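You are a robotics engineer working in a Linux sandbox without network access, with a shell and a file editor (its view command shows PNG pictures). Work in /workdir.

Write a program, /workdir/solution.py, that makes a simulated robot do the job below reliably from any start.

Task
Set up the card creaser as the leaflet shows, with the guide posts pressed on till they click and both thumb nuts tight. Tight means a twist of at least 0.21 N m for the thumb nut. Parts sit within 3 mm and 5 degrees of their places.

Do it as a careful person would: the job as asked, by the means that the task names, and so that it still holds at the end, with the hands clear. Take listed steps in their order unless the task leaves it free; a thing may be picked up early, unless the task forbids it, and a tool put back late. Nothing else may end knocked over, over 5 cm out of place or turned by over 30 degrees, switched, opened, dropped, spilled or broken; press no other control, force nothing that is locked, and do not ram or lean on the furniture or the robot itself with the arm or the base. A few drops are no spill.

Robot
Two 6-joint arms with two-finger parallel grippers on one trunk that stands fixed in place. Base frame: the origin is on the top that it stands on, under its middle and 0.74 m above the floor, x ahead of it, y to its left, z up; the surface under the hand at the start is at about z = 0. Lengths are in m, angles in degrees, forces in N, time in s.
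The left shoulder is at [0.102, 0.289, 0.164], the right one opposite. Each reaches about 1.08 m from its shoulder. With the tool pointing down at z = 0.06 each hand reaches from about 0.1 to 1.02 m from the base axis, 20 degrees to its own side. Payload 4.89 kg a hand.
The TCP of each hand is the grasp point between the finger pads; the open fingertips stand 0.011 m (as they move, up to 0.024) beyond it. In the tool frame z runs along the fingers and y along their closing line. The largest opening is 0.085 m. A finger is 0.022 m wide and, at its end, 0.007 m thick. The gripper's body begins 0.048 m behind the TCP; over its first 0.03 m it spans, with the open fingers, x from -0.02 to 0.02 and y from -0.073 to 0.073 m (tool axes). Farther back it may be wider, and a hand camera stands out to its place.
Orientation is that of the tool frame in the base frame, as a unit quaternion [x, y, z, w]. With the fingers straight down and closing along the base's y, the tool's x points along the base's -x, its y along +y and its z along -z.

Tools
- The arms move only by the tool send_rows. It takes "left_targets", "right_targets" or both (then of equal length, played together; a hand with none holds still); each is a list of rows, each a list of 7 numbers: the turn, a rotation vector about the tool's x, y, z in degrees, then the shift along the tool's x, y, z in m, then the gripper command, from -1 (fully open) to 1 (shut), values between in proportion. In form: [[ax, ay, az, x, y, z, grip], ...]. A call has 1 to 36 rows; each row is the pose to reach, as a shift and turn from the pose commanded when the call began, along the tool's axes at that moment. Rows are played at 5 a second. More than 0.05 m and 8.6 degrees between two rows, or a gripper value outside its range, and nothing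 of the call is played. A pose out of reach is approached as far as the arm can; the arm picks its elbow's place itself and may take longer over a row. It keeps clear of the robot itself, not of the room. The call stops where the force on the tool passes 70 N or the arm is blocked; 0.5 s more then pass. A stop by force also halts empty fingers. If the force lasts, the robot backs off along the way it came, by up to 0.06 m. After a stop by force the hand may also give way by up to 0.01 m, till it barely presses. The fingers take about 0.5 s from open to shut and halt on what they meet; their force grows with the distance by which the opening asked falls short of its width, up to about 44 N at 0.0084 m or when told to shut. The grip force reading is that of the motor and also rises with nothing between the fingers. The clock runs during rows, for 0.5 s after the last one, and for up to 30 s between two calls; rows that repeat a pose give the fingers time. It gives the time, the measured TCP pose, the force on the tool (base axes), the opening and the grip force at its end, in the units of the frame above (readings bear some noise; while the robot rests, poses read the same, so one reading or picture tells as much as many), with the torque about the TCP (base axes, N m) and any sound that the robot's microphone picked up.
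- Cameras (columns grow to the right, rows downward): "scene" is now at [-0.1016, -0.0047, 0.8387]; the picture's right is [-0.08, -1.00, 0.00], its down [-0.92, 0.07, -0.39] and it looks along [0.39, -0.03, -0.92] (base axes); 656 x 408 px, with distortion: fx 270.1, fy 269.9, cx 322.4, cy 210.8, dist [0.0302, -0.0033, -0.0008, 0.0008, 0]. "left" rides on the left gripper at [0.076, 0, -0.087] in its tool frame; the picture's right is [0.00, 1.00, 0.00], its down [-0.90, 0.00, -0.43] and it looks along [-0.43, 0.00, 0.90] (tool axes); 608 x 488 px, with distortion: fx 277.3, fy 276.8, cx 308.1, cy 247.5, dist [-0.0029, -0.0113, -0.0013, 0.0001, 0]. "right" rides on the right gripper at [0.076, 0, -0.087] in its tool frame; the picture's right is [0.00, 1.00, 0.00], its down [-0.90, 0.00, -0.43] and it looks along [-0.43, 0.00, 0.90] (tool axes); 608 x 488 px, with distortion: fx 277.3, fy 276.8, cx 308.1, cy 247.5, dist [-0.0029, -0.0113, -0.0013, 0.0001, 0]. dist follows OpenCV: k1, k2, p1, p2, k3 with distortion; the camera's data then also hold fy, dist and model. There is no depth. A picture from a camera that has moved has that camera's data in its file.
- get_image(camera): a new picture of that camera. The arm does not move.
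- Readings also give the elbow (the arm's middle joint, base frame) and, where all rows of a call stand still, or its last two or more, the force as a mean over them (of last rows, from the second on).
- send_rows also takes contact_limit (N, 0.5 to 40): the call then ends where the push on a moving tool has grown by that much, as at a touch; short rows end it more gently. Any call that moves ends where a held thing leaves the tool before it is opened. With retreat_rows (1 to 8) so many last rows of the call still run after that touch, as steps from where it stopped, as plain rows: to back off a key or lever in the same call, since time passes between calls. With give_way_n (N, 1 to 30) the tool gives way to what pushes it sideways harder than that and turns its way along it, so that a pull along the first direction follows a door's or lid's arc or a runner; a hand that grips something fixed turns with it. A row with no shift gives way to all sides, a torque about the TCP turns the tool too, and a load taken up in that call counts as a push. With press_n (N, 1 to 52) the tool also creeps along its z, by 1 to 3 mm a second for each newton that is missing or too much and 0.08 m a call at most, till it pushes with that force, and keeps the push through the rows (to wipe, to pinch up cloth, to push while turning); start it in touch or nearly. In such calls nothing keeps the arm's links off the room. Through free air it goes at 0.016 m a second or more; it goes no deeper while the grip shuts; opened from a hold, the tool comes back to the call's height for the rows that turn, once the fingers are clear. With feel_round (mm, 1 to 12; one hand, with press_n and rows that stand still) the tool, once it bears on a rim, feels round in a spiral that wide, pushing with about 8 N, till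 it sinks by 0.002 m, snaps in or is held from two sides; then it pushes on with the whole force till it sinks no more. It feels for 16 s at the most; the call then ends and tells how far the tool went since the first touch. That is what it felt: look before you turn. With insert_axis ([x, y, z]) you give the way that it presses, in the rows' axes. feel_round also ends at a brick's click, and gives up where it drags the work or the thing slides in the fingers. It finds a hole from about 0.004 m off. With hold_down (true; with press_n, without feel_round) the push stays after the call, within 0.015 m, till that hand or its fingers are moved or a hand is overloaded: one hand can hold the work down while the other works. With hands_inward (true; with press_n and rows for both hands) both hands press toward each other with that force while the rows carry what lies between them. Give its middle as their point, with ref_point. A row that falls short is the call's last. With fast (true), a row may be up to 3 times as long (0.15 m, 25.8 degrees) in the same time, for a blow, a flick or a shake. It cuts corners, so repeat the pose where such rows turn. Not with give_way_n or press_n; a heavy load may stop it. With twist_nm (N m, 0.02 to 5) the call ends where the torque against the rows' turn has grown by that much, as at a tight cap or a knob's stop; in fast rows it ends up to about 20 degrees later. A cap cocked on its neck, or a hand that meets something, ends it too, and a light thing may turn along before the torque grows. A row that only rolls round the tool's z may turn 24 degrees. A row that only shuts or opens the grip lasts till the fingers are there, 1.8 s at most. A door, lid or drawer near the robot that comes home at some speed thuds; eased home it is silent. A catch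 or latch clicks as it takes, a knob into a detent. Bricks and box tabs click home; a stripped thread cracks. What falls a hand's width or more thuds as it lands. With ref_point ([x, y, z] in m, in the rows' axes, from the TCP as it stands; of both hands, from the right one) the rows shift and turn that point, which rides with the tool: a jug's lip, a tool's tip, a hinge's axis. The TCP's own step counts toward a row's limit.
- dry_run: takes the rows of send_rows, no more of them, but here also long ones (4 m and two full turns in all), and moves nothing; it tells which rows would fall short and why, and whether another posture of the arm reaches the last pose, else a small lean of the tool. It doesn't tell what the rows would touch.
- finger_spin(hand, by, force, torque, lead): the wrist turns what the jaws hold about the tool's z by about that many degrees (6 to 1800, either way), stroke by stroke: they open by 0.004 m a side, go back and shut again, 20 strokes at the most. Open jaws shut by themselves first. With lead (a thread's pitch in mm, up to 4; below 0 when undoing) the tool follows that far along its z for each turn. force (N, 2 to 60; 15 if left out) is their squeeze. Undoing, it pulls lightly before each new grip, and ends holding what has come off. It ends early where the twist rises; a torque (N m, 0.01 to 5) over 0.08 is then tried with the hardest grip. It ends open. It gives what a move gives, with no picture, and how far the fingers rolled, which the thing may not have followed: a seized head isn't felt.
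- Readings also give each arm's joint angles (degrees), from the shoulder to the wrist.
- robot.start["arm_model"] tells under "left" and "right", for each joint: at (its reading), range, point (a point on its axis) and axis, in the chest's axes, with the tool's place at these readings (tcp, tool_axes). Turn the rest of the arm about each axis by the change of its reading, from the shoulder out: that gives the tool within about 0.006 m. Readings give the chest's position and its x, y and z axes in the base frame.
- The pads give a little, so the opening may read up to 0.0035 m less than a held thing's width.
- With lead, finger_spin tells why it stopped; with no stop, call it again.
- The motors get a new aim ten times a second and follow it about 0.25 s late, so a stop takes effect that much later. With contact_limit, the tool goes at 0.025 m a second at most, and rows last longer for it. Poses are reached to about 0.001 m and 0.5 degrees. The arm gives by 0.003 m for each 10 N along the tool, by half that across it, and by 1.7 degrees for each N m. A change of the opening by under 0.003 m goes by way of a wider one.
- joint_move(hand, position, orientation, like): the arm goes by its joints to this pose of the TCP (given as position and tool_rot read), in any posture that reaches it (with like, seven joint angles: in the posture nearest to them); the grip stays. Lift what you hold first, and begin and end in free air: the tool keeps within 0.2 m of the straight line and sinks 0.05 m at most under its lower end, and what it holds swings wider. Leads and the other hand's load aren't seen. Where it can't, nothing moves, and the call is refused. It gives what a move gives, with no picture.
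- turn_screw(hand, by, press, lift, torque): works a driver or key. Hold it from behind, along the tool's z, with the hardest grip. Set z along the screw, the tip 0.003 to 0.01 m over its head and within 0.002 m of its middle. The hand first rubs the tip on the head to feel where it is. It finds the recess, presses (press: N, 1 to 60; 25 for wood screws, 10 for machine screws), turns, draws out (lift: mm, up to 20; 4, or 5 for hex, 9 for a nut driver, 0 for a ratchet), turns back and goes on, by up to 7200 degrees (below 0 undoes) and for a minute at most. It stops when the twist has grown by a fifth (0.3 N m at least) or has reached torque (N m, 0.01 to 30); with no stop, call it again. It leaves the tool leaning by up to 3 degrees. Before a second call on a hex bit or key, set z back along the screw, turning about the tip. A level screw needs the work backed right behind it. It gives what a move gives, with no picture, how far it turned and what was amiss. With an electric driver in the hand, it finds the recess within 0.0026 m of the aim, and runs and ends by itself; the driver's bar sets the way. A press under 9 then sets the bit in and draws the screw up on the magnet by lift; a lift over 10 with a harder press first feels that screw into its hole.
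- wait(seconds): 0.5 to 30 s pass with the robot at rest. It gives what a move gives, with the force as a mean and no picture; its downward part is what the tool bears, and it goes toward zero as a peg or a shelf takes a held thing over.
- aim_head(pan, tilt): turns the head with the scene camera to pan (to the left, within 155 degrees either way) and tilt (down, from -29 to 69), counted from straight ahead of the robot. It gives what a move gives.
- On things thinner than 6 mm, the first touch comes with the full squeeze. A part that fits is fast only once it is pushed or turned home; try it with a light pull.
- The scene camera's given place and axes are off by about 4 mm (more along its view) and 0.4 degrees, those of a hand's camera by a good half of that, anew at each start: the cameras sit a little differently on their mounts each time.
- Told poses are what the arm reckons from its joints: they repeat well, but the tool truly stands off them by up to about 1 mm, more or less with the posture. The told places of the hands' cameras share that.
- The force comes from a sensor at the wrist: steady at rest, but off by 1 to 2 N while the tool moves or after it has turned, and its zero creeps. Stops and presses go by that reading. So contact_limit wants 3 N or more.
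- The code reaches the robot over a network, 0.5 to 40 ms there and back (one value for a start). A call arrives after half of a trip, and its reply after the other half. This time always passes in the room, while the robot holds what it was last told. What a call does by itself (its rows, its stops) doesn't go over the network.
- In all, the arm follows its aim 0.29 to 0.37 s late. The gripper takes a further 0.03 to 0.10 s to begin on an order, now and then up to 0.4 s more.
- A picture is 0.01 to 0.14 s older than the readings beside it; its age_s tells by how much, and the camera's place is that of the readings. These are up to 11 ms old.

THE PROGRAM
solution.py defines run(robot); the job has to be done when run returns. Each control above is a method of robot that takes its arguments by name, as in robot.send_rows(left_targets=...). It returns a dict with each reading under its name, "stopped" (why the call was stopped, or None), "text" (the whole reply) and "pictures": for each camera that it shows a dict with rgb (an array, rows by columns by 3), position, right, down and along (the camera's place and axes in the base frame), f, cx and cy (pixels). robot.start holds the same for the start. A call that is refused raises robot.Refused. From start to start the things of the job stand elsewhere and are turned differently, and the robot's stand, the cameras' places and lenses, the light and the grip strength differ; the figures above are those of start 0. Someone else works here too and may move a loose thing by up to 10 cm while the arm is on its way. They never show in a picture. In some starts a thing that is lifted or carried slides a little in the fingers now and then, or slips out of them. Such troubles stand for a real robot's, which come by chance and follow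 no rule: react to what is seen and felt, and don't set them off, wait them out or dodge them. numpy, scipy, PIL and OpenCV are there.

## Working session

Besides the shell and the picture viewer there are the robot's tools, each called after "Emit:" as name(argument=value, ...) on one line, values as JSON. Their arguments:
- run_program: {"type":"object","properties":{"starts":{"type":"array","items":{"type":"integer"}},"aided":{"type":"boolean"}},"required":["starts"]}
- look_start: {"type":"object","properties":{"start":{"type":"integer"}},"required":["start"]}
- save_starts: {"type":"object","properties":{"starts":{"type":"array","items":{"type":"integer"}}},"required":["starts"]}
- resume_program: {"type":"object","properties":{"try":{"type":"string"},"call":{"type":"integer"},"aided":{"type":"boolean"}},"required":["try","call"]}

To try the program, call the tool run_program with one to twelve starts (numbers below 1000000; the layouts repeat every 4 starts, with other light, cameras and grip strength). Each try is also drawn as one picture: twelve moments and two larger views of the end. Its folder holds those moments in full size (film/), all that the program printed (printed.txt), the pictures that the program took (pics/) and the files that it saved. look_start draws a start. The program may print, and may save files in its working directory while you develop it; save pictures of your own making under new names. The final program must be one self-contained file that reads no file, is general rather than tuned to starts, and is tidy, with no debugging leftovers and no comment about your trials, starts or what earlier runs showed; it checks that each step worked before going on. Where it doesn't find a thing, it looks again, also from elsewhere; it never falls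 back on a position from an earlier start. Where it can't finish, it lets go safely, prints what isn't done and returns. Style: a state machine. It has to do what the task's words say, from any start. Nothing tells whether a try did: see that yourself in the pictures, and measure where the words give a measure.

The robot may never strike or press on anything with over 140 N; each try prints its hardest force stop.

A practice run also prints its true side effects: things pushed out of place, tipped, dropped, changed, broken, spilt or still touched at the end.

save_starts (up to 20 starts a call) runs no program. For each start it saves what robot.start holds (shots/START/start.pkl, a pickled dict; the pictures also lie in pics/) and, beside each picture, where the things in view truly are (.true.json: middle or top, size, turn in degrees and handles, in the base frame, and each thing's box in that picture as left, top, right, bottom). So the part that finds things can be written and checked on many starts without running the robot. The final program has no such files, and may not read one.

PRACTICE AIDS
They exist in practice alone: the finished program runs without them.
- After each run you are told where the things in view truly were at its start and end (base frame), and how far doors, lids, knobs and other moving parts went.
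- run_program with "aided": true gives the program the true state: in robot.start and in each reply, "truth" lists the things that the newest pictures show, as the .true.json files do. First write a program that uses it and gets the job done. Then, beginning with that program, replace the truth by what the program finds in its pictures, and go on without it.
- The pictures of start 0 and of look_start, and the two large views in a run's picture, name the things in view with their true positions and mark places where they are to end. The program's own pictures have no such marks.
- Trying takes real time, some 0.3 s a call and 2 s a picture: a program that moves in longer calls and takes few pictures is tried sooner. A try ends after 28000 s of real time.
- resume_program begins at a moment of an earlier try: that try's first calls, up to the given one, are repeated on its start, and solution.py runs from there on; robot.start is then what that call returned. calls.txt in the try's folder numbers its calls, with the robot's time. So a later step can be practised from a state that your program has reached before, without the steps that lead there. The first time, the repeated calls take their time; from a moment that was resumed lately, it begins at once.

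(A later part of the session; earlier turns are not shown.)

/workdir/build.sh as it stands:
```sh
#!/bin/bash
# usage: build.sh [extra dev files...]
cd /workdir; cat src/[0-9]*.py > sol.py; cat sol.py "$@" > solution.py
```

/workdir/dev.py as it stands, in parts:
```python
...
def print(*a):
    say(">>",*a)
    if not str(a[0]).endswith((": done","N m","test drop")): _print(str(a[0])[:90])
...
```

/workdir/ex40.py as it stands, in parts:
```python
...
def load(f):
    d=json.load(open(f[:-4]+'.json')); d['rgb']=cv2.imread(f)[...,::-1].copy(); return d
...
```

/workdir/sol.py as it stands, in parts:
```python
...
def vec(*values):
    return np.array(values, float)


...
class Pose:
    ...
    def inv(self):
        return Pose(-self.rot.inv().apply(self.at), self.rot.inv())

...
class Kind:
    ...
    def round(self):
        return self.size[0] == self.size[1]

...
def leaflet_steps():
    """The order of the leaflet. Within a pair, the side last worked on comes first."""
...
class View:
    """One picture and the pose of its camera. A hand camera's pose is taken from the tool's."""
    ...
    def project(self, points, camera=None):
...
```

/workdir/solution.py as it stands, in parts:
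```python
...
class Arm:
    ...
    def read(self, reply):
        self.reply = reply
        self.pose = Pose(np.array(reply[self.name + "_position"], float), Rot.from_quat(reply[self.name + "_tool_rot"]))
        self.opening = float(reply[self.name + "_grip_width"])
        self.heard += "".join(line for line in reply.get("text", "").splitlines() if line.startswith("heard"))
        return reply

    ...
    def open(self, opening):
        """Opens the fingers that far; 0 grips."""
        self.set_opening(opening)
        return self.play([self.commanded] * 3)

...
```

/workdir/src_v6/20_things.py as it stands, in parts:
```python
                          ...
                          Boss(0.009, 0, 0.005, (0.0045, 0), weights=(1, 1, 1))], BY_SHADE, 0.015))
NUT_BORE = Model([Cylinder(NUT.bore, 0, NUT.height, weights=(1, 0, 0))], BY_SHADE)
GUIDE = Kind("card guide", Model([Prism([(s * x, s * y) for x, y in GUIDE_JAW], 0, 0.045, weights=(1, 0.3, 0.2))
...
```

```bash
cd /workdir; sed -n 78,198p src/10_shapes.py
```

```text
EDGE_STEP = 0.0025


def line_edge(start, end, weight):
    length = np.linalg.norm(end - start)
    count = int(round(length / EDGE_STEP)) - 1
    if count < 1:
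        return np.zeros((0, 7))
    points = start + np.outer(np.arange(1, count + 1) / (count + 1), end - start)
    return np.c_[points, np.tile([*(end - start) / length, weight], (count, 1))]


def arc_edge(centre, radius, weight, middle=0.0, half=np.pi):
    count = int(2 * half * max(radius, 0.006) / EDGE_STEP)
    a = middle + half * ((2 * np.arange(count) + 1) / max(count, 1) - 1)
    c, s, o = np.cos(a), np.sin(a), np.zeros(count)
    return np.c_[centre + radius * np.c_[c, s, o], -s, c, o, o + weight]


@dataclass
class Cylinder:
    radius: float
    low: float
    high: float
    bores: tuple = (0.0, 0.0)
    xy: tuple = (0.0, 0.0)
    weights: tuple = (1.0, 0.7, 0.4)    # the face in view, the flanks, the rim of the other face

    def edges(self, eye):
        face, flank, rim = self.weights
        middle = np.radians(heading(eye[:2] - self.xy))
        half = np.arccos(min(1.0, self.radius / max(gap(eye, self.xy), 1e-9)))
        found = []
        for z, bore, outward in zip((self.low, self.high), self.bores, (-1, 1)):
            centre = vec(*self.xy, z)
            if outward * (eye[2] - z) > 0.25 * gap(eye, self.xy):       # a face seen edge on shows as a rim
                found += [arc_edge(centre, r, face) for r in (self.radius, bore) if r]
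            else:
                found.append(arc_edge(centre, self.radius, rim, middle, half))
        for a in (middle - half, middle + half) if half > 0.5 else ():
            xy = self.xy + self.radius * vec(np.cos(a), np.sin(a))
            found.append(line_edge(vec(*xy, self.low), vec(*xy, self.high), flank))
        return np.vstack(found)


@dataclass
class Knurl:
    """The ribs round a cylinder, which show as stripes from the side."""
    radius: float
    low: float
    high: float
    weight: float

    def edges(self, eye):
        side_on = np.hypot(*eye[:2]) / np.linalg.norm(eye)
        ribs = turn("z", heading(eye) + np.arange(-30, 31, 12)).apply([self.radius, 0, 0])
        return np.vstack([line_edge(rib + UP * self.low, rib + UP * self.high, self.weight * side_on ** 4) for rib in ribs])


class Boss(Cylinder):
    """A stub under a wider head, which hides its root, and from above all of it."""

    def edges(self, eye):
        found = super().edges(eye)
        return found[(found[:, 2] < self.high) & (eye[2] < 0.5 * gap(eye, self.xy))]


@dataclass
class Prism:
    corners: list                       # convex, counterclockwise
    low: float
    high: float
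    holes: tuple = ()                   # (x, y, radius)
    weights: tuple = (1.0, 0.4, 0.3)    # the face in view, the upright edges, the rim of the other face

    def edges(self, eye):
        face, flank, rim = self.weights
        starts = np.array(self.corners, float)
        ends = np.roll(starts, -1, axis=0)
        facing = ((eye[:2] - starts) * (ends - starts)[:, ::-1] * [1, -1]).sum(1) > 0
        found = []
        for z, seen in ((self.low, eye[2] < self.low), (self.high, eye[2] > self.high)):
            found += [line_edge(vec(*a, z), vec(*b, z), face if seen else rim)
                      for a, b, front in zip(starts, ends, facing) if seen or front]
            found += [arc_edge(vec(x, y, z), r, face) for x, y, r in self.holes if seen]
        found += [line_edge(vec(*a, self.low), vec(*a, self.high), flank)
                  for a, front in zip(starts, facing | np.roll(facing, 1)) if front]
        return np.vstack(found)


@dataclass
class Block:
    size: tuple

    def edges(self, eye):
        """The outline of each face in view; it counts for more the more squarely the face is seen."""
        half, middle = np.divide(self.size, 2), UP * self.size[2] / 2
        found = []
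        for axis, side in product(range(3), (-1, 1)):
            facing = max(0.0, side * (eye - middle)[axis] - half[axis]) / np.linalg.norm(eye - middle)
            corners = [middle + half * np.roll([side, *corner], axis) for corner in rectangle(1, 1)]
            found += [line_edge(a, b, facing ** 2) for a, b in zip(corners, np.roll(corners, 1, axis=0))]
        return np.vstack(found)


def rectangle(x, y):
    return [(x, -y), (x, y), (-x, y), (-x, -y)]


BY_SHADE, BY_COLOUR = vec(1.0, 0.25, 0.3), vec(0.45, 1.0, 0.7)


@dataclass
class Model:
    solids: list
    gains: np.ndarray                   # how much brightness, red-green and yellow-blue count for its edges
    faintest: float = 0.007             # the slope, over the brightness, under which an edge fades out

    def edges(self, eye):
        found = np.vstack([solid.edges(eye) for solid in self.solids])
        return found[found[:, 6] > 0]
```

```bash
cd /workdir; sed -i 's/NUT_BORE = Model(\[Cylinder(NUT.bore, 0, NUT.height, weights=(1, 0, 0))\], BY_SHADE)/NUT_BORE = Model([Cylinder(NUT.bore, 0, NUT.height, weights=(1, 0, 0.01))], BY_SHADE)/' src/20_things.py; grep -n "NUT_BORE =" src/20_things.py; ./build.sh; time python3 evs.py v "thumb nut" 2>&1 | tail -50
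```

```text
170:NUT_BORE = Model([Cylinder(NUT.bore, 0, NUT.height, weights=(1, 0, 0.01))], BY_SHADE)
023_start0 13 search_near top 90 off [(array([ 5., -3.,  0.]), 0.5)]
023_start0 14 search_near top 90 off [(array([3., 3., 0.]), 0.53)]
023_start0 15 search_near top 90 miss []
023_start0 16 search_near top 90 as0 [(array([ 5.,  4., -6.]), 0.59)]
023_start0 17 search_near top 90 off [(array([4., 3., 0.]), 0.54)]
023_start0 19 search_near top 90 miss []
023_start0 20 search_near top 90 miss []
023_start0 21 search_near top 90 miss []
023_start0 22 search_near top 90 off [(array([8., 0., 0.]), 0.48)]
023_start0 23 search_near top 90 miss []
023_start0 24 search_near top 90 miss []
023_start0 25 search_near top 90 off [(array([-0.,  5.,  0.]), 0.56)]
023_start2 10 search_near top 90 off [(array([-2., -6.,  0.]), 0.46)]
023_start2 11 search_near top 90 miss []
023_start2 12 search_near top 90 miss []
023_start2 13 search_near top 90 off [(array([ 3., -3.,  0.]), 0.58)]
023_start2 14 search_near top 90 off [(array([-4., -7.,  0.]), 0.45)]
023_start2 16 search_near top 90 off [(array([ 3., -4.,  0.]), 0.5)]
023_start2 17 search_near top 90 off [(array([ 6., -1.,  0.]), 0.43)]
023_start2 18 search_near top 90 off [(array([ 5., -2.,  0.]), 0.49)]
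023_start2 19 search_near top 90 off [(array([ 3., -4.,  0.]), 0.47)]
023_start2 20 search_near top 90 miss []
023_start2 21 search_near top 90 off [(array([ 6., -2.,  0.]), 0.6)]
023_start2 22 search_near top 90 miss []
023_start2 23 search_near top 90 miss []
023_start2 25 search_near top 90 off [(array([-2., -6.,  0.]), 0.53)]
023_start6 10 search_near top 90 off [(array([ 4., -2.,  0.]), 0.52)]
023_start6 11 search_near top 90 miss []
023_start6 12 search_near top 90 off [(array([ 4., -0., -0.]), 0.43)]
023_start6 13 search_near top 90 miss []
023_start6 14 search_near top 90 off [(array([ 4., -3.,  0.]), 0.61)]
023_start6 15 search_near top 90 miss []
023_start6 16 search_near top 90 off [(array([5., 1., 0.]), 0.44)]
023_start6 17 search_near top 90 miss []
023_start6 18 search_near top 90 off [(array([ 5., -0.,  0.]), 0.47)]
023_start6 19 search_near top 90 off [(array([ 3., -3.,  0.]), 0.46)]
023_start6 20 search_near top 90 miss []
023_start6 21 search_near top 90 off [(array([ 1., -7.,  0.]), 0.53)]
023_start6 22 search_near top 90 as0 [(array([-2., -2., -6.]), 0.61)]
023_start6 23 search_near top 90 miss []
023_start6 25 search_near top 90 off [(array([ 5., -0.,  0.]), 0.44)]
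thumb nut (0, 'obl') {'ok': 1}
thumb nut (0, 'top') {'ok': 13}
thumb nut (90, 'obl') {'as0': 1, 'miss': 20, 'off': 1}
thumb nut (90, 'top') {'miss': 53, 'off': 42, 'ok': 11, 'as0': 2}
thumb nut (135, 'obl') {'miss': 6}
thumb nut (135, 'top') {'as180': 1, 'miss': 6}
thumb nut (180, 'obl') {'miss': 2, 'ok': 2}
thumb nut (180, 'top') {'ok': 5, 'as0': 2}
{(0, 'ok'): (0.78, 0.83, 0.84), (90, 'as0'): (0.59, 0.61, 0.69), (90, 'off'): (0.43, 0.5, 0.67), (90, 'ok'): (0.43, 0.52, 0.76), (135, 'as180'): (0.66, 0.66, 0.66), (180, 'as0'): (0.83, 0.83, 0.83), (180, 'ok'): (0.61, 0.74, 0.83)}
real	0m32.005s
user	0m31.754s
sys	0m0.408s
```

```bash
cd /workdir; cat src_v6/[0-9]*.py > sol.py; python3 evs.py q "thumb nut"; ./build.sh;  python3 evs.py v "thumb nut" | grep -E " (180|179|178|177) "; cat evn.py | head -30
```

```text
thumb nut (0, 'obl') {'ok': 1}
thumb nut (0, 'top') {'ok': 13}
thumb nut (90, 'obl') {'as0': 1, 'miss': 20, 'off': 1}
thumb nut (90, 'top') {'miss': 53, 'off': 42, 'ok': 11, 'as0': 1, 'as180': 1}
thumb nut (135, 'obl') {'miss': 6}
thumb nut (135, 'top') {'as180': 1, 'miss': 6}
thumb nut (180, 'obl') {'miss': 2, 'ok': 2}
thumb nut (180, 'top') {'ok': 6, 'as0': 1}
{(0, 'ok'): (0.79, 0.83, 0.84), (90, 'as0'): (0.59, 0.64, 0.69), (90, 'as180'): (0.61, 0.61, 0.61), (90, 'off'): (0.43, 0.5, 0.67), (90, 'ok'): (0.43, 0.52, 0.76), (135, 'as180'): (0.66, 0.66, 0.66), (180, 'as0'): (0.61, 0.61, 0.61), (180, 'ok'): (0.63, 0.82, 0.83)}
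017_start4 96 aim obl 180 miss []
017_start4 98 search_near top 180 as0 [(array([-1.,  1., -0.]), 0.83)]
019_start7 177 aim top 90 miss []
019_start7 178 search_near top 90 miss []
019_start7 179 search_near top 90 miss []
019_start7 180 aim obl 90 miss []
021_start3 73 search_near top 180 as0 [(array([ 1.,  0., -0.]), 0.83)]
021_start3 77 aim obl 180 miss []
from evs import *
import evs,sol
ALL=list(D)
def both(name='thumb nut',v=False):
    D[:]=[d for d in ALL if not(d[0]=='019_start7' and d[3]['centre'][2]>0.025) and d[0]!='018_start0']; ev(name,v)
    D[:]=[d for d in ALL if (d[0]=='019_start7' and d[3]['centre'][2]>0.025) or d[0]=='018_start0']; ev(name)
if __name__=='__main__': both(v=True)
```

```bash
cd /workdir; ./build.sh; cat > unused.py <<'EOF'
import ast,re,collections,builtins
src=open('solution.py').read(); t=ast.parse(src)
words=collections.Counter(re.findall(r'[A-Za-z_]\w*',src))
defs=set()
for n in ast.walk(t):
    if isinstance(n,(ast.FunctionDef,ast.ClassDef)): defs.add(n.name)
    elif isinstance(n,ast.Name) and isinstance(n.ctx,ast.Store): defs.add(n.id)
    elif isinstance(n,ast.Attribute) and isinstance(n.ctx,ast.Store): defs.add(n.attr)
    elif isinstance(n,ast.alias): defs.add((n.asname or n.name).split('.')[0])
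    elif isinstance(n,ast.arg): defs.add(n.arg)
print('once:',[d for d in defs if words[d]<2])
print('undefined:',{n.id for n in ast.walk(t) if isinstance(n,ast.Name) and isinstance(n.ctx,ast.Load) and n.id not in defs and not hasattr(builtins,n.id)})
for f in ast.walk(t):
    if isinstance(f,ast.FunctionDef):
        st={n.id for n in ast.walk(f) if isinstance(n,ast.Name) and isinstance(n.ctx,ast.Store)}|{a.arg for a in f.args.args}
        ld={n.id for n in ast.walk(f) if isinstance(n,ast.Name) and isinstance(n.ctx,ast.Load)}
        u=st-ld-{'_','self'}
        if u: print(f.name,'unused',u)
EOF
python3 unused.py; cp solution.py final_b.py; grep -n "open(\|pickle\|truth" solution.py
```

```text
once: ['__str__', '__mul__', '__call__']
undefined: {'trouble'}
943:        taken_up = self.open(0)[self.name + "_ft_torque"][2] - unloaded
953:    def open(self, opening):
960:        self.open(max(width - SQUEEZE, 0))
1337:            arm.open(self.grasp.opening)
1421:        self.arm.open(self.grasp.width + LETTING_GO)
1778:                arm.open(width + 0.01)
```

```bash
cd /workdir; sed -i 's/\.open(/.open_to(/; s/def open(self/def open_to(self/' src/*.py; grep -n "\.open\b\|Arm.open\|'open'" dev.py hook_*.py fake3.py | head; ./build.sh; grep -n "open(" solution.py; python3 unused.py; awk 'length>130' solution.py | wc -l; cp solution.py final_b.py
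```

```text
once: ['__mul__', '__str__', '__call__']
undefined: {'trouble'}
0
```

Emit:
run_program(starts=[50,51,52,53,54,55,56,57,58,59])

```text
start 50: the program ran to its end; ended at 1123 s after 526 calls; force stops 0; side effects: none; picture: runs/029_start50/film.png
truly, at the start (base frame, m): red spacer middle [0.085, 0.085, 0.019], turned -66.0 degrees; ridged wheel middle [0.176, 0.276, 0.007], turned -90.0 degrees; blue spacer middle [0.37, 0.298, 0.034], turned -90.0 degrees; ridged wheel middle [0.264, 0.291, 0.007], turned -92.0 degrees; yellow spacer middle [0.324, 0.198, 0.009], turned -91.0 degrees; red spacer middle [0.065, -0.058, 0.019], turned -115.0 degrees; grooved wheel middle [0.099, -0.135, 0.007], turned -116.0 degrees; blue spacer middle [0.361, -0.195, 0.034], turned -70.0 degrees; grooved wheel middle [0.32, -0.12, 0.007], turned -102.0 degrees; yellow spacer middle [0.239, -0.096, 0.009], turned -88.0 degrees; card guide middle [0.405, 0.119, 0.023], turned -71.0 degrees; bridge bar middle [0.403, -0.04, 0.006], turned -121.0 degrees; guide post middle [0.201, 0.224, 0.024], turned -78.0 degrees; guide post middle [0.294, -0.236, 0.024], turned -67.0 degrees; thumb nut middle [0.2, -0.24, 0.009], turned -95.0 degrees; leaflet middle [0.636, 0.163, 0.133], turned -93.0 degrees
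truly, at the end (base frame, m): ridged wheel middle [0.245, 0.076, 0.14], turned 45.0 degrees; blue spacer middle [0.245, 0.075, 0.099], turned -104.0 degrees; ridged wheel middle [0.245, 0.075, 0.058], turned 121.0 degrees; yellow spacer middle [0.245, 0.075, 0.156], turned -91.0 degrees; red spacer middle [0.245, 0.025, 0.032], turned -168.0 degrees; grooved wheel middle [0.245, 0.025, 0.058], turned -117.0 degrees; blue spacer middle [0.245, 0.025, 0.099], turned -72.0 degrees; grooved wheel middle [0.245, 0.025, 0.14], turned -102.0 degrees; yellow spacer middle [0.245, 0.024, 0.156], turned -88.0 degrees; card guide middle [0.189, 0.05, 0.037], turned -90.0 degrees; bridge bar middle [0.245, 0.05, 0.172], turned -90.0 degrees; thumb nut middle [0.245, 0.075, 0.186], turned 112.0 degrees; thumb nut middle [0.245, 0.025, 0.186], turned 17.0 degrees; leaflet middle [0.636, 0.163, 0.133], turned -93.0 degrees
guide post on the black side: done
guide post on the amber side: done
card guide: done
red spacer on the amber side: done
red spacer on the black side: done
grooved wheel on the black side: done
ridged wheel on the amber side: done
blue spacer on the amber side: done
blue spacer on the black side: done
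grooved wheel on the black side: done
ridged wheel on the amber side: done
yellow spacer on the amber side: done
yellow spacer on the black side: done
bridge bar: done
thumb nut on the amber side: done
thumb nut on the black side: done
thumb nut on the black side: it stands a twist of 0.26 N m
thumb nut on the amber side: it stands a twist of 0.26 N m
the card creaser is set up

start 51: the program ran to its end; ended at 1854 s after 549 calls; force stops 0; side effects: none; picture: runs/029_start51/film.png
truly, at the start (base frame, m): red spacer middle [0.127, 0.088, 0.019], turned -67.0 degrees; ridged wheel middle [0.084, 0.188, 0.007], turned -62.0 degrees; blue spacer middle [0.353, 0.39, 0.034], turned -88.0 degrees; ridged wheel middle [0.2, 0.272, 0.007], turned -118.0 degrees; yellow spacer middle [0.27, 0.175, 0.009], turned -79.0 degrees; red spacer middle [0.116, -0.048, 0.019], turned -86.0 degrees; grooved wheel middle [0.173, -0.208, 0.007], turned -108.0 degrees; blue spacer middle [0.399, -0.277, 0.034], turned -122.0 degrees; grooved wheel middle [0.267, -0.179, 0.007], turned -61.0 degrees; yellow spacer middle [0.283, -0.1, 0.009], turned -75.0 degrees; card guide middle [0.356, 0.156, 0.023], turned -70.0 degrees; bridge bar middle [0.424, -0.034, 0.006], turned -119.0 degrees; guide post middle [0.421, 0.246, 0.024], turned -121.0 degrees; thumb nut middle [0.171, 0.345, 0.009], turned -102.0 degrees; guide post middle [0.35, -0.218, 0.024], turned -93.0 degrees; thumb nut middle [0.106, -0.203, 0.009], turned -104.0 degrees
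truly, at the end (base frame, m): ridged wheel middle [0.245, 0.075, 0.14], turned -168.0 degrees; blue spacer middle [0.245, 0.075, 0.099], turned -88.0 degrees; ridged wheel middle [0.245, 0.075, 0.058], turned 88.0 degrees; yellow spacer middle [0.245, 0.075, 0.156], turned -78.0 degrees; red spacer middle [0.245, 0.025, 0.032], turned -103.0 degrees; grooved wheel middle [0.245, 0.024, 0.058], turned 10.0 degrees; blue spacer middle [0.245, 0.025, 0.099], turned -122.0 degrees; grooved wheel middle [0.245, 0.025, 0.14], turned -61.0 degrees; yellow spacer middle [0.245, 0.025, 0.156], turned -75.0 degrees; card guide middle [0.189, 0.049, 0.037], turned -90.0 degrees; bridge bar middle [0.245, 0.05, 0.172], turned -90.0 degrees; guide post middle [0.301, 0.06, 0.038], turned -109.0 degrees; thumb nut middle [0.245, 0.075, 0.186], turned 2.0 degrees; guide post middle [0.301, 0.039, 0.038], turned -104.0 degrees; thumb nut middle [0.245, 0.025, 0.186], turned -60.0 degrees
guide post on the black side: done
guide post on the amber side: done
card guide: done
red spacer on the amber side: done
red spacer on the black side: done
grooved wheel on the black side: done
ridged wheel on the amber side: done
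blue spacer on the amber side: done
blue spacer on the black side: done
grooved wheel on the black side: done
ridged wheel on the amber side: done
yellow spacer on the amber side: done
yellow spacer on the black side: done
bridge bar: done
thumb nut on the amber side: done
thumb nut on the black side: it didn't go on
thumb nut on the black side: done
thumb nut on the black side: it stands a twist of 0.26 N m
thumb nut on the amber side: it stands a twist of 0.26 N m
the card creaser is set up

start 52: the program ran to its end; ended at 1153 s after 509 calls; force stops 0; side effects: none; picture: runs/029_start52/film.png
truly, at the start (base frame, m): red spacer middle [0.313, 0.21, 0.019], turned -97.0 degrees; ridged wheel middle [0.114, 0.239, 0.007], turned -68.0 degrees; blue spacer middle [0.338, 0.328, 0.034], turned -90.0 degrees; ridged wheel middle [0.276, 0.272, 0.007], turned -84.0 degrees; yellow spacer middle [0.361, 0.061, 0.009], turned -104.0 degrees; red spacer middle [0.084, -0.046, 0.019], turned -122.0 degrees; grooved wheel middle [0.068, -0.119, 0.007], turned -103.0 degrees; blue spacer middle [0.301, -0.308, 0.034], turned -114.0 degrees; grooved wheel middle [0.216, -0.203, 0.007], turned -121.0 degrees; yellow spacer middle [0.295, -0.111, 0.009], turned -122.0 degrees; card guide middle [0.44, 0.124, 0.023], turned -105.0 degrees; bridge bar middle [0.424, -0.14, 0.006], turned -115.0 degrees; guide post middle [0.199, 0.246, 0.024], turned -89.0 degrees; thumb nut middle [0.19, 0.333, 0.009], turned -66.0 degrees; guide post middle [0.343, -0.232, 0.024], turned -93.0 degrees; thumb nut middle [0.12, -0.213, 0.009], turned -70.0 degrees
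truly, at the end (base frame, m): ridged wheel middle [0.245, 0.075, 0.14], turned 143.0 degrees; blue spacer middle [0.245, 0.075, 0.099], turned -90.0 degrees; ridged wheel middle [0.245, 0.075, 0.058], turned 132.0 degrees; yellow spacer middle [0.245, 0.075, 0.156], turned -14.0 degrees; red spacer middle [0.245, 0.025, 0.032], turned -159.0 degrees; grooved wheel middle [0.245, 0.025, 0.14], turned -101.0 degrees; blue spacer middle [0.245, 0.025, 0.099], turned -112.0 degrees; grooved wheel middle [0.245, 0.025, 0.058], turned -124.0 degrees; yellow spacer middle [0.245, 0.025, 0.156], turned -121.0 degrees; card guide middle [0.189, 0.05, 0.037], turned -90.0 degrees; bridge bar middle [0.245, 0.05, 0.172], turned -90.0 degrees; thumb nut middle [0.245, 0.075, 0.186], turned 64.0 degrees; thumb nut middle [0.245, 0.025, 0.186], turned 26.0 degrees
guide post on the black side: done
guide post on the amber side: done
card guide: done
red spacer on the amber side: done
red spacer on the black side: done
grooved wheel on the black side: done
ridged wheel on the amber side: done
blue spacer on the amber side: done
blue spacer on the black side: done
grooved wheel on the black side: done
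ridged wheel on the amber side: done
yellow spacer on the amber side: done
yellow spacer on the black side: done
bridge bar: done
thumb nut on the amber side: done
thumb nut on the black side: done
thumb nut on the black side: it stands a twist of 0.26 N m
thumb nut on the amber side: it stands a twist of 0.26 N m
the card creaser is set up

start 53: the program ran to its end; ended at 1159 s after 520 calls; force stops 0; side effects: none; picture: runs/029_start53/film.png
truly, at the start (base frame, m): red spacer middle [0.068, 0.1, 0.019], turned -100.0 degrees; ridged wheel middle [0.104, 0.166, 0.007], turned -80.0 degrees; blue spacer middle [0.381, 0.35, 0.034], turned -64.0 degrees; ridged wheel middle [0.27, 0.277, 0.007], turned -93.0 degrees; yellow spacer middle [0.184, 0.181, 0.009], turned -125.0 degrees; red spacer middle [0.089, -0.028, 0.019], turned -100.0 degrees; grooved wheel middle [0.084, -0.103, 0.007], turned -63.0 degrees; blue spacer middle [0.258, -0.3, 0.034], turned -89.0 degrees; grooved wheel middle [0.352, -0.162, 0.007], turned -90.0 degrees; yellow spacer middle [0.214, -0.148, 0.009], turned -117.0 degrees; card guide middle [0.416, 0.189, 0.023], turned -69.0 degrees; bridge bar middle [0.363, -0.021, 0.006], turned -114.0 degrees; guide post middle [0.321, 0.373, 0.024], turned -60.0 degrees; guide post middle [0.265, -0.199, 0.024], turned -129.0 degrees; thumb nut middle [0.17, -0.295, 0.009], turned -69.0 degrees; leaflet middle [0.599, 0.123, 0.133], turned -77.0 degrees
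truly, at the end (base frame, m): ridged wheel middle [0.245, 0.075, 0.14], turned -170.0 degrees; blue spacer middle [0.245, 0.075, 0.099], turned -66.0 degrees; ridged wheel middle [0.245, 0.075, 0.058], turned 136.0 degrees; yellow spacer middle [0.245, 0.075, 0.156], turned -125.0 degrees; red spacer middle [0.245, 0.025, 0.032], turned 162.0 degrees; grooved wheel middle [0.245, 0.025, 0.14], turned -64.0 degrees; blue spacer middle [0.245, 0.025, 0.099], turned 61.0 degrees; grooved wheel middle [0.245, 0.024, 0.058], turned -90.0 degrees; yellow spacer middle [0.245, 0.025, 0.156], turned -118.0 degrees; card guide middle [0.189, 0.05, 0.037], turned -90.0 degrees; bridge bar middle [0.245, 0.05, 0.172], turned -90.0 degrees; thumb nut middle [0.245, 0.075, 0.186], turned 62.0 degrees; thumb nut middle [0.245, 0.025, 0.186], turned 102.0 degrees; leaflet middle [0.599, 0.123, 0.133], turned -77.0 degrees
guide post on the black side: done
guide post on the amber side: done
card guide: done
red spacer on the amber side: done
red spacer on the black side: done
grooved wheel on the black side: done
ridged wheel on the amber side: done
blue spacer on the amber side: done
blue spacer on the black side: done
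grooved wheel on the black side: done
ridged wheel on the amber side: done
yellow spacer on the amber side: done
yellow spacer on the black side: done
bridge bar: done
thumb nut on the amber side: done
thumb nut on the black side: done
thumb nut on the black side: it stands a twist of 0.26 N m
thumb nut on the amber side: it stands a twist of 0.26 N m
the card creaser is set up

start 54: the program ran to its end; ended at 1217 s after 527 calls; force stops 0; side effects: none; picture: runs/029_start54/film.png
truly, at the start (base frame, m): red spacer middle [0.085, 0.085, 0.019], turned -66.0 degrees; ridged wheel middle [0.176, 0.276, 0.007], turned -90.0 degrees; blue spacer middle [0.37, 0.298, 0.034], turned -90.0 degrees; ridged wheel middle [0.264, 0.291, 0.007], turned -92.0 degrees; yellow spacer middle [0.324, 0.198, 0.009], turned -91.0 degrees; red spacer middle [0.065, -0.058, 0.019], turned -115.0 degrees; grooved wheel middle [0.099, -0.135, 0.007], turned -116.0 degrees; blue spacer middle [0.362, -0.195, 0.034], turned -70.0 degrees; grooved wheel middle [0.32, -0.12, 0.007], turned -102.0 degrees; yellow spacer middle [0.239, -0.096, 0.009], turned -88.0 degrees; card guide middle [0.405, 0.119, 0.023], turned -71.0 degrees; bridge bar middle [0.403, -0.04, 0.006], turned -121.0 degrees; guide post middle [0.201, 0.224, 0.024], turned -78.0 degrees; guide post middle [0.294, -0.236, 0.024], turned -67.0 degrees; thumb nut middle [0.2, -0.24, 0.009], turned -95.0 degrees; leaflet middle [0.636, 0.163, 0.133], turned -93.0 degrees
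truly, at the end (base frame, m): red spacer middle [0.245, 0.075, 0.033], turned -75.0 degrees; ridged wheel middle [0.245, 0.075, 0.14], turned 45.0 degrees; blue spacer middle [0.245, 0.076, 0.099], turned -90.0 degrees; ridged wheel middle [0.245, 0.075, 0.058], turned 135.0 degrees; yellow spacer middle [0.245, 0.075, 0.156], turned -91.0 degrees; red spacer middle [0.245, 0.025, 0.032], turned -159.0 degrees; grooved wheel middle [0.245, 0.025, 0.058], turned -121.0 degrees; blue spacer middle [0.245, 0.024, 0.099], turned -73.0 degrees; grooved wheel middle [0.245, 0.025, 0.14], turned -101.0 degrees; yellow spacer middle [0.245, 0.025, 0.156], turned -88.0 degrees; card guide middle [0.189, 0.05, 0.037], turned -90.0 degrees; bridge bar middle [0.246, 0.05, 0.172], turned -90.0 degrees; guide post middle [0.301, 0.061, 0.038], turned 97.0 degrees; thumb nut middle [0.245, 0.075, 0.186], turned 99.0 degrees; thumb nut middle [0.245, 0.025, 0.186], turned 21.0 degrees; leaflet middle [0.636, 0.163, 0.133], turned -93.0 degrees
guide post on the black side: done
guide post on the amber side: done
card guide: done
red spacer on the amber side: done
red spacer on the black side: done
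grooved wheel on the black side: done
ridged wheel on the amber side: done
blue spacer on the amber side: done
blue spacer on the black side: done
grooved wheel on the black side: done
ridged wheel on the amber side: done
yellow spacer on the amber side: done
yellow spacer on the black side: done
bridge bar: done
thumb nut on the amber side: done
thumb nut on the black side: done
thumb nut on the black side: it stands a twist of 0.26 N m
thumb nut on the amber side: it stands a twist of 0.26 N m
the card creaser is set up

start 55: the program ran to its end; ended at 1222 s after 573 calls; force stops 0; side effects: none; picture: runs/029_start55/film.png
truly, at the start (base frame, m): red spacer middle [0.127, 0.088, 0.019], turned -67.0 degrees; ridged wheel middle [0.084, 0.188, 0.007], turned -62.0 degrees; blue spacer middle [0.353, 0.39, 0.034], turned -88.0 degrees; ridged wheel middle [0.2, 0.272, 0.007], turned -118.0 degrees; yellow spacer middle [0.27, 0.175, 0.009], turned -79.0 degrees; red spacer middle [0.116, -0.048, 0.019], turned -86.0 degrees; grooved wheel middle [0.173, -0.207, 0.007], turned -108.0 degrees; blue spacer middle [0.399, -0.277, 0.034], turned -122.0 degrees; grooved wheel middle [0.267, -0.179, 0.007], turned -61.0 degrees; yellow spacer middle [0.283, -0.1, 0.009], turned -75.0 degrees; card guide middle [0.356, 0.157, 0.023], turned -70.0 degrees; bridge bar middle [0.424, -0.034, 0.006], turned -119.0 degrees; guide post middle [0.421, 0.246, 0.024], turned -120.0 degrees; thumb nut middle [0.171, 0.345, 0.009], turned -102.0 degrees; guide post middle [0.35, -0.218, 0.024], turned -93.0 degrees; thumb nut middle [0.106, -0.203, 0.009], turned -104.0 degrees
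truly, at the end (base frame, m): ridged wheel middle [0.245, 0.075, 0.14], turned -167.0 degrees; blue spacer middle [0.245, 0.075, 0.099], turned -88.0 degrees; ridged wheel middle [0.245, 0.075, 0.058], turned 82.0 degrees; yellow spacer middle [0.245, 0.076, 0.156], turned -77.0 degrees; grooved wheel middle [0.245, 0.025, 0.058], turned 9.0 degrees; blue spacer middle [0.245, 0.025, 0.099], turned -135.0 degrees; grooved wheel middle [0.245, 0.024, 0.14], turned -56.0 degrees; yellow spacer middle [0.245, 0.025, 0.156], turned -75.0 degrees; card guide middle [0.189, 0.05, 0.037], turned -90.0 degrees; bridge bar middle [0.246, 0.05, 0.172], turned -90.0 degrees; thumb nut middle [0.245, 0.075, 0.186], turned 25.0 degrees; thumb nut middle [0.245, 0.025, 0.186], turned -6.0 degrees
guide post on the black side: done
guide post on the amber side: the left hand didn't get where it was sent: stopped in row 14 (left hand): the held thing left the tool; the commanded pose is now the measured one
guide post on the amber side: it slipped out of the fingers
guide post on the amber side: done
card guide: done
red spacer on the amber side: done
red spacer on the black side: done
grooved wheel on the black side: done
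ridged wheel on the amber side: done
blue spacer on the amber side: done
blue spacer on the black side: the right hand didn't get where it was sent: stopped in row 7 (right hand): the held thing left the tool; the commanded pose is now the measured one
blue spacer on the black side: it slipped out of the fingers
blue spacer on the black side: done
grooved wheel on the black side: the right hand didn't get where it was sent: stopped in row 7 (right hand): the held thing left the tool; the commanded pose is now the measured one
grooved wheel on the black side: it slipped out of the fingers
grooved wheel on the black side: done
ridged wheel on the amber side: done
yellow spacer on the amber side: done
yellow spacer on the black side: done
bridge bar: done
thumb nut on the amber side: done
thumb nut on the black side: done
thumb nut on the black side: it stands a twist of 0.26 N m
thumb nut on the amber side: it stands a twist of 0.26 N m
the card creaser is set up

start 56: the program ran to its end; ended at 1281 s after 585 calls; force stops 0; side effects: none; picture: runs/029_start56/film.png
truly, at the start (base frame, m): red spacer middle [0.313, 0.21, 0.019], turned -97.0 degrees; ridged wheel middle [0.114, 0.239, 0.007], turned -68.0 degrees; blue spacer middle [0.338, 0.328, 0.034], turned -90.0 degrees; ridged wheel middle [0.276, 0.272, 0.007], turned -84.0 degrees; yellow spacer middle [0.361, 0.061, 0.009], turned -104.0 degrees; red spacer middle [0.084, -0.046, 0.019], turned -122.0 degrees; grooved wheel middle [0.068, -0.119, 0.007], turned -103.0 degrees; blue spacer middle [0.301, -0.308, 0.034], turned -114.0 degrees; grooved wheel middle [0.216, -0.203, 0.007], turned -121.0 degrees; yellow spacer middle [0.295, -0.111, 0.009], turned -122.0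 degrees; card guide middle [0.44, 0.124, 0.023], turned -105.0 degrees; bridge bar middle [0.424, -0.14, 0.006], turned -115.0 degrees; guide post middle [0.199, 0.246, 0.024], turned -89.0 degrees; guide post middle [0.343, -0.232, 0.024], turned -93.0 degrees; thumb nut middle [0.12, -0.213, 0.009], turned -70.0 degrees; leaflet middle [0.646, -0.035, 0.133], turned -93.0 degrees
truly, at the end (base frame, m): red spacer middle [0.245, 0.075, 0.033], turned -102.0 degrees; ridged wheel middle [0.245, 0.075, 0.14], turned -146.0 degrees; blue spacer middle [0.245, 0.076, 0.099], turned -89.0 degrees; ridged wheel middle [0.245, 0.075, 0.058], turned 151.0 degrees; yellow spacer middle [0.245, 0.075, 0.156], turned -14.0 degrees; red spacer middle [0.245, 0.025, 0.032], turned -162.0 degrees; grooved wheel middle [0.245, 0.025, 0.14], turned -103.0 degrees; blue spacer middle [0.245, 0.025, 0.099], turned -113.0 degrees; grooved wheel middle [0.245, 0.025, 0.058], turned -127.0 degrees; yellow spacer middle [0.245, 0.024, 0.156], turned -122.0 degrees; card guide middle [0.189, 0.05, 0.037], turned -90.0 degrees; bridge bar middle [0.245, 0.05, 0.172], turned -90.0 degrees; guide post middle [0.301, 0.06, 0.038], turned 131.0 degrees; thumb nut middle [0.245, 0.075, 0.186], turned 64.0 degrees; guide post middle [0.301, 0.039, 0.038], turned -103.0 degrees; thumb nut middle [0.245, 0.025, 0.186], turned -158.0 degrees
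guide post on the black side: done
guide post on the amber side: done
card guide: done
red spacer on the amber side: done
red spacer on the black side: done
grooved wheel on the black side: done
ridged wheel on the amber side: done
blue spacer on the amber side: done
blue spacer on the black side: done
grooved wheel on the black side: done
ridged wheel on the amber side: the right hand didn't get where it was sent: stopped in row 12 (right hand): the held thing left the tool; the commanded pose is now the measured one
ridged wheel on the amber side: it slipped out of the fingers
ridged wheel on the amber side: done
yellow spacer on the amber side: done
yellow spacer on the black side: done
bridge bar: done
thumb nut on the amber side: done
thumb nut on the black side: the left hand didn't get where it was sent: stopped in row 26 (left hand): the held thing left the tool; the commanded pose is now the measured one
thumb nut on the black side: it slipped out of the fingers
thumb nut on the black side: done
thumb nut on the black side: it stands a twist of 0.26 N m
thumb nut on the amber side: it stands a twist of 0.26 N m
the card creaser is set up

start 57: the program ran to its end; ended at 1382 s after 683 calls; force stops 0; side effects: none; picture: runs/029_start57/film.png
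truly, at the start (base frame, m): red spacer middle [0.068, 0.1, 0.019], turned -100.0 degrees; ridged wheel middle [0.104, 0.166, 0.007], turned -80.0 degrees; blue spacer middle [0.381, 0.35, 0.034], turned -64.0 degrees; ridged wheel middle [0.27, 0.277, 0.007], turned -93.0 degrees; yellow spacer middle [0.184, 0.181, 0.009], turned -125.0 degrees; red spacer middle [0.089, -0.028, 0.019], turned -100.0 degrees; grooved wheel middle [0.084, -0.103, 0.007], turned -63.0 degrees; blue spacer middle [0.258, -0.3, 0.034], turned -89.0 degrees; grooved wheel middle [0.352, -0.162, 0.007], turned -90.0 degrees; yellow spacer middle [0.214, -0.148, 0.009], turned -117.0 degrees; card guide middle [0.416, 0.189, 0.023], turned -69.0 degrees; bridge bar middle [0.363, -0.021, 0.006], turned -114.0 degrees; guide post middle [0.321, 0.373, 0.024], turned -60.0 degrees; guide post middle [0.265, -0.199, 0.024], turned -129.0 degrees; thumb nut middle [0.17, -0.295, 0.009], turned -69.0 degrees; leaflet middle [0.599, 0.123, 0.133], turned -77.0 degrees
truly, at the end (base frame, m): ridged wheel middle [0.245, 0.075, 0.14], turned -169.0 degrees; blue spacer middle [0.245, 0.075, 0.099], turned -69.0 degrees; ridged wheel middle [0.245, 0.075, 0.058], turned 130.0 degrees; yellow spacer middle [0.245, 0.075, 0.156], turned -125.0 degrees; grooved wheel middle [0.245, 0.025, 0.14], turned -63.0 degrees; blue spacer middle [0.245, 0.025, 0.099], turned 165.0 degrees; grooved wheel middle [0.245, 0.025, 0.058], turned -90.0 degrees; yellow spacer middle [0.245, 0.025, 0.156], turned -117.0 degrees; card guide middle [0.189, 0.05, 0.037], turned -90.0 degrees; bridge bar middle [0.245, 0.049, 0.172], turned -90.0 degrees; thumb nut middle [0.245, 0.075, 0.186], turned 69.0 degrees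; thumb nut middle [0.245, 0.025, 0.186], turned 158.0 degrees; leaflet middle [0.599, 0.123, 0.133], turned -77.0 degrees
guide post on the black side: done
guide post on the amber side: done
card guide: done
red spacer on the amber side: done
red spacer on the black side: done
grooved wheel on the black side: done
ridged wheel on the amber side: done
blue spacer on the amber side: done
blue spacer on the black side: the left hand didn't get where it was sent: stopped in row 36 (left hand): the held thing left the tool; the commanded pose is now the measured one
blue spacer on the black side: it slipped out of the fingers
blue spacer on the black side: the right hand didn't get where it was sent: stopped in row 35 (right hand): the held thing left the tool; the commanded pose is now the measured one
blue spacer on the black side: it slipped out of the fingers
blue spacer on the black side: done
grooved wheel on the black side: done
ridged wheel on the amber side: done
yellow spacer on the amber side: done
yellow spacer on the black side: done
bridge bar: done
thumb nut on the amber side: done
thumb nut on the black side: the left hand didn't get where it was sent: stopped in row 11 (left hand): the held thing left the tool; the commanded pose is now the measured one
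thumb nut on the black side: it slipped out of the fingers
thumb nut on the black side: done
thumb nut on the black side: it stands a twist of 0.26 N m
thumb nut on the amber side: it stands a twist of 0.26 N m
the card creaser is set up

start 58: the program ran to its end; ended at 1093 s after 509 calls; force stops 0; side effects: none; picture: runs/029_start58/film.png
truly, at the start (base frame, m): red spacer middle [0.085, 0.085, 0.019], turned -66.0 degrees; ridged wheel middle [0.176, 0.276, 0.007], turned -90.0 degrees; blue spacer middle [0.37, 0.298, 0.034], turned -90.0 degrees; ridged wheel middle [0.264, 0.291, 0.007], turned -92.0 degrees; yellow spacer middle [0.324, 0.198, 0.009], turned -91.0 degrees; red spacer middle [0.065, -0.058, 0.019], turned -115.0 degrees; grooved wheel middle [0.099, -0.135, 0.007], turned -116.0 degrees; blue spacer middle [0.362, -0.195, 0.034], turned -70.0 degrees; grooved wheel middle [0.32, -0.12, 0.007], turned -102.0 degrees; yellow spacer middle [0.239, -0.096, 0.009], turned -88.0 degrees; card guide middle [0.405, 0.119, 0.023], turned -71.0 degrees; bridge bar middle [0.403, -0.04, 0.006], turned -121.0 degrees; guide post middle [0.201, 0.224, 0.024], turned -78.0 degrees; guide post middle [0.294, -0.236, 0.024], turned -67.0 degrees; thumb nut middle [0.2, -0.24, 0.009], turned -95.0 degrees; leaflet middle [0.636, 0.163, 0.133], turned -93.0 degrees
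truly, at the end (base frame, m): ridged wheel middle [0.245, 0.075, 0.14], turned 45.0 degrees; blue spacer middle [0.245, 0.075, 0.099], turned -90.0 degrees; ridged wheel middle [0.245, 0.075, 0.058], turned 115.0 degrees; yellow spacer middle [0.245, 0.075, 0.156], turned -91.0 degrees; grooved wheel middle [0.245, 0.025, 0.058], turned -115.0 degrees; blue spacer middle [0.245, 0.025, 0.099], turned -72.0 degrees; grooved wheel middle [0.245, 0.025, 0.14], turned -102.0 degrees; yellow spacer middle [0.245, 0.025, 0.156], turned -87.0 degrees; card guide middle [0.189, 0.05, 0.037], turned -90.0 degrees; bridge bar middle [0.245, 0.05, 0.172], turned -90.0 degrees; thumb nut middle [0.245, 0.075, 0.186], turned 113.0 degrees; thumb nut middle [0.245, 0.025, 0.186], turned 16.0 degrees; leaflet middle [0.636, 0.163, 0.133], turned -93.0 degrees
guide post on the black side: done
guide post on the amber side: done
card guide: done
red spacer on the amber side: done
red spacer on the black side: done
grooved wheel on the black side: done
ridged wheel on the amber side: done
blue spacer on the amber side: done
blue spacer on the black side: done
grooved wheel on the black side: done
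ridged wheel on the amber side: done
yellow spacer on the amber side: done
yellow spacer on the black side: done
bridge bar: done
thumb nut on the amber side: done
thumb nut on the black side: done
thumb nut on the black side: it stands a twist of 0.26 N m
thumb nut on the amber side: it stands a twist of 0.26 N m
the card creaser is set up

start 59: the program ran to its end; ended at 1183 s after 529 calls; force stops 0; side effects: none; picture: runs/029_start59/film.png
truly, at the start (base frame, m): red spacer middle [0.127, 0.088, 0.019], turned -67.0 degrees; ridged wheel middle [0.084, 0.188, 0.007], turned -62.0 degrees; blue spacer middle [0.353, 0.39, 0.034], turned -88.0 degrees; ridged wheel middle [0.2, 0.272, 0.007], turned -118.0 degrees; yellow spacer middle [0.27, 0.175, 0.009], turned -79.0 degrees; red spacer middle [0.116, -0.048, 0.019], turned -86.0 degrees; grooved wheel middle [0.173, -0.208, 0.007], turned -108.0 degrees; blue spacer middle [0.399, -0.277, 0.034], turned -122.0 degrees; grooved wheel middle [0.267, -0.179, 0.007], turned -61.0 degrees; yellow spacer middle [0.283, -0.1, 0.009], turned -75.0 degrees; card guide middle [0.356, 0.156, 0.023], turned -70.0 degrees; bridge bar middle [0.424, -0.034, 0.006], turned -119.0 degrees; guide post middle [0.421, 0.246, 0.024], turned -121.0 degrees; thumb nut middle [0.171, 0.345, 0.009], turned -102.0 degrees; guide post middle [0.35, -0.218, 0.024], turned -93.0 degrees; thumb nut middle [0.106, -0.203, 0.009], turned -104.0 degrees
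truly, at the end (base frame, m): red spacer middle [0.245, 0.075, 0.033], turned -41.0 degrees; ridged wheel middle [0.245, 0.075, 0.14], turned -172.0 degrees; blue spacer middle [0.245, 0.075, 0.099], turned -88.0 degrees; ridged wheel middle [0.245, 0.075, 0.058], turned 90.0 degrees; yellow spacer middle [0.245, 0.075, 0.156], turned -75.0 degrees; red spacer middle [0.245, 0.025, 0.032], turned -111.0 degrees; grooved wheel middle [0.245, 0.025, 0.058], turned 11.0 degrees; blue spacer middle [0.245, 0.025, 0.099], turned -122.0 degrees; grooved wheel middle [0.245, 0.025, 0.14], turned -56.0 degrees; yellow spacer middle [0.245, 0.025, 0.156], turned -75.0 degrees; card guide middle [0.189, 0.049, 0.037], turned -90.0 degrees; bridge bar middle [0.245, 0.049, 0.172], turned -90.0 degrees; guide post middle [0.301, 0.06, 0.038], turned -110.0 degrees; thumb nut middle [0.245, 0.075, 0.186], turned 26.0 degrees; guide post middle [0.301, 0.039, 0.038], turned 76.0 degrees; thumb nut middle [0.245, 0.025, 0.186], turned -6.0 degrees
guide post on the black side: done
guide post on the amber side: done
card guide: done
red spacer on the amber side: done
red spacer on the black side: done
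grooved wheel on the black side: done
ridged wheel on the amber side: it slipped out of the fingers
ridged wheel on the amber side: done
blue spacer on the amber side: done
blue spacer on the black side: done
grooved wheel on the black side: done
ridged wheel on the amber side: the right hand didn't get where it was sent: stopped in row 8 (right hand): the held thing left the tool; the commanded pose is now the measured one
ridged wheel on the amber side: it slipped out of the fingers
ridged wheel on the amber side: done
yellow spacer on the amber side: done
yellow spacer on the black side: done
bridge bar: done
thumb nut on the amber side: done
thumb nut on the black side: done
thumb nut on the black side: it stands a twist of 0.26 N m
thumb nut on the amber side: it stands a twist of 0.26 N m
the card creaser is set up
```

```bash
cd /workdir; cmp solution.py final_b.py && echo same; ls runs/029_start50 runs/029_start50/film; ls runs/029_start50/pics | tail -8; tail -12 runs/029_start50/calls.txt | cut -c1-260; python3 -c "
from PIL import Image; print(Image.open('runs/029_start50/film.png').size)"
```

```text
same
runs/029_start50:
calls.txt
film
film.png
pics
printed.txt
solution.py

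runs/029_start50/film:
00_0s.png
01_51s.png
02_89s.png
03_133s.png
04_171s.png
05_243s.png
06_300s.png
07_427s.png
08_534s.png
09_782s.png
10_986s.png
11_1123s.png
531_left.json
531_left.png
536_left.json
536_left.png
542_left.json
542_left.png
557_left.json
557_left.png
515 1100.2 s send_rows
516 1100.2 s dry_run
517 1105.5 s send_rows
518 1107.9 s send_rows
519 1108.9 s wait
520 1110.3 s send_rows
521 1111.4 s send_rows
522 1112.8 s send_rows
523 1113.6 s send_rows
524 1113.7 s dry_run
525 1117.1 s send_rows
526 1123.1 s send_rows
(1280, 1000)
```

View /workdir/runs/029_start57/film.png

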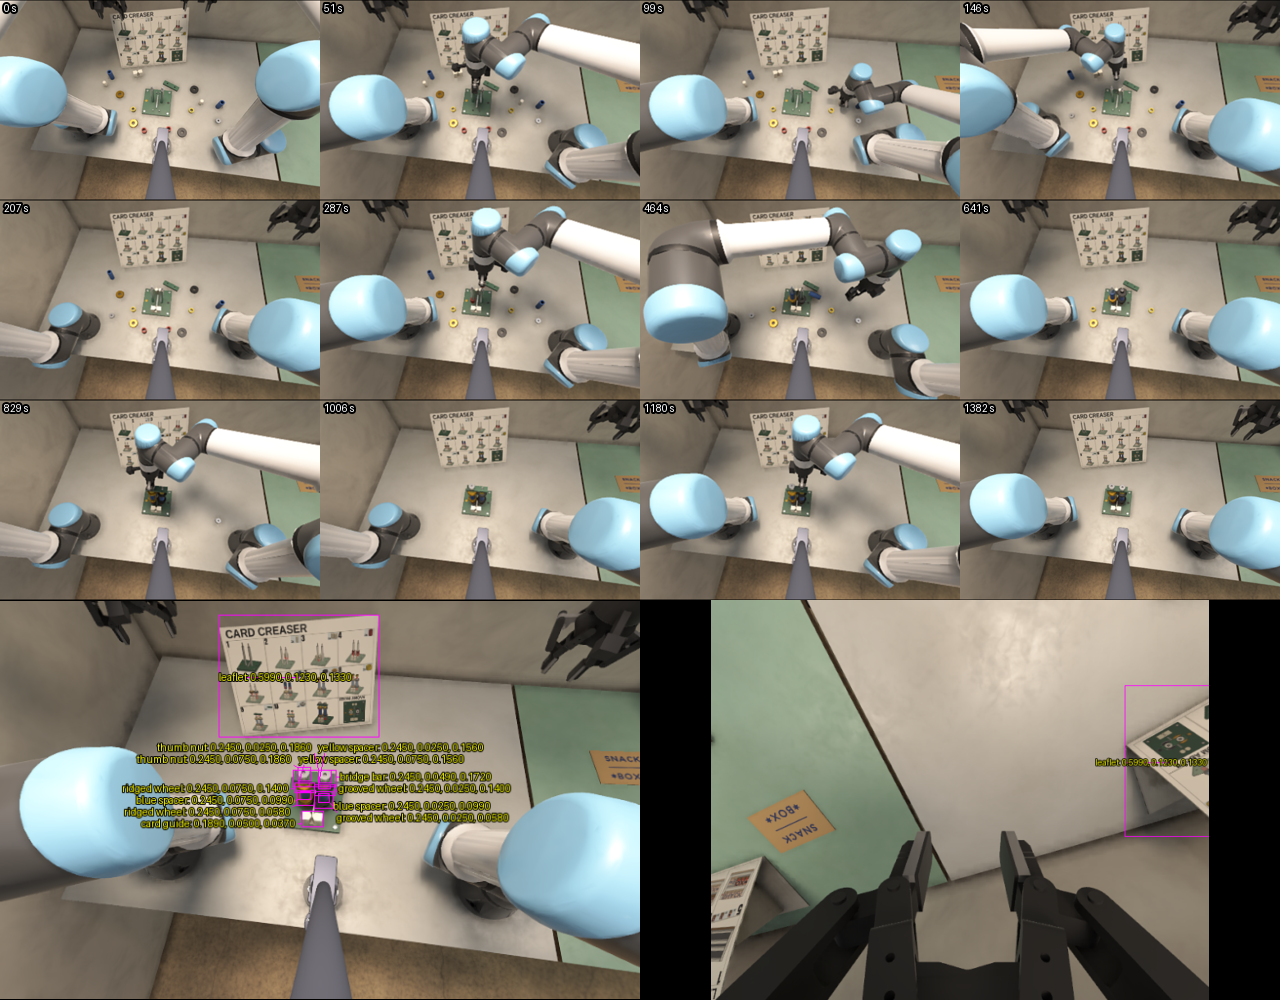

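```bash
cd /workdir; cat runs/029_start50/pics/557_left.json | head -40; cat > verify.py <<'EOF'
import glob,json,sys,numpy as np,cv2
from PIL import Image
import sol
from sol import *
run=sys.argv[1]; plate=Pose(vec(0.245,0.05,0)); steps=leaflet_steps(); tiles=[]
for d in sorted(glob.glob(f'runs/{run}_start*')):
    fs=sorted(glob.glob(d+'/pics/*_left.png')+glob.glob(d+'/pics/*_right.png'),key=lambda f:int(f.split('/')[-1].split('_')[0]))
    best=None
    for f in fs[-9:]:
        try: j=json.load(open(f[:-4]+'.json'))
        except Exception: continue
        j['rgb']=np.array(Image.open(f).convert('RGB')); v=View(j); c=v.camera.at
        uv=v.project(vec(0.30,0.05,0.04))[0]
        if 60<uv[0]<550 and 50<uv[1]<400 and v.camera.inv()(vec(0.3,0.05,0.04))[2]>0 and c[2]>0.22:
            s=-abs(c[1]-0.05)*0.3+min(c[0],0.40)+fs.index(f)*0.002
            if best is None or s>best[0]: best=(s,f,v,j)
    s,f,v,j=best; uv=v.project(vec(0.27,0.05,0.06))[0]
    im=cv2.getRectSubPix(j['rgb'],(200,200),tuple(map(float,uv))); im=cv2.resize(im,(400,400),interpolation=cv2.INTER_CUBIC)
    cv2.putText(im,d[-7:]+' '+f.split('/')[-1]+f' {len(fs)-fs.index(f)} from end',(4,16),0,0.5,(255,255,0),1); tiles.append(im); print(f,v.camera.at.round(3))
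while len(tiles)%5: tiles.append(tiles[0]*0)
Image.fromarray(np.vstack([np.hstack(tiles[i:i+5]) for i in range(0,len(tiles),5)])).save('v/verify.png')
EOF
python3 verify.py 029
```

```text
{"position": [0.1788, 0.1327, 0.3289], "right": [0.8497, 0.5273, -0.0015], "down": [0.4723, -0.7598, 0.4468], "along": [0.2344, -0.3804, -0.8946], "f": 277.3, "cx": 308.1, "cy": 247.5, "fy": 276.8, "dist": [-0.0029, -0.0113, -0.0013, 0.0001, 0], "model": "radial", "age_s": 0.13}runs/029_start50/pics/542_left.png [ 0.245 -0.051  0.328]
runs/029_start51/pics/589_left.png [0.338 0.112 0.331]
runs/029_start52/pics/525_left.png [ 0.244 -0.051  0.327]
runs/029_start53/pics/537_left.png [ 0.245 -0.052  0.328]
runs/029_start54/pics/535_left.png [ 0.246 -0.052  0.328]
runs/029_start55/pics/572_left.png [ 0.244 -0.05   0.328]
runs/029_start56/pics/603_right.png [ 0.245 -0.051  0.329]
runs/029_start57/pics/707_right.png [ 0.246 -0.052  0.328]
runs/029_start58/pics/525_left.png [ 0.245 -0.052  0.327]
runs/029_start59/pics/546_left.png [ 0.245 -0.052  0.328]
```

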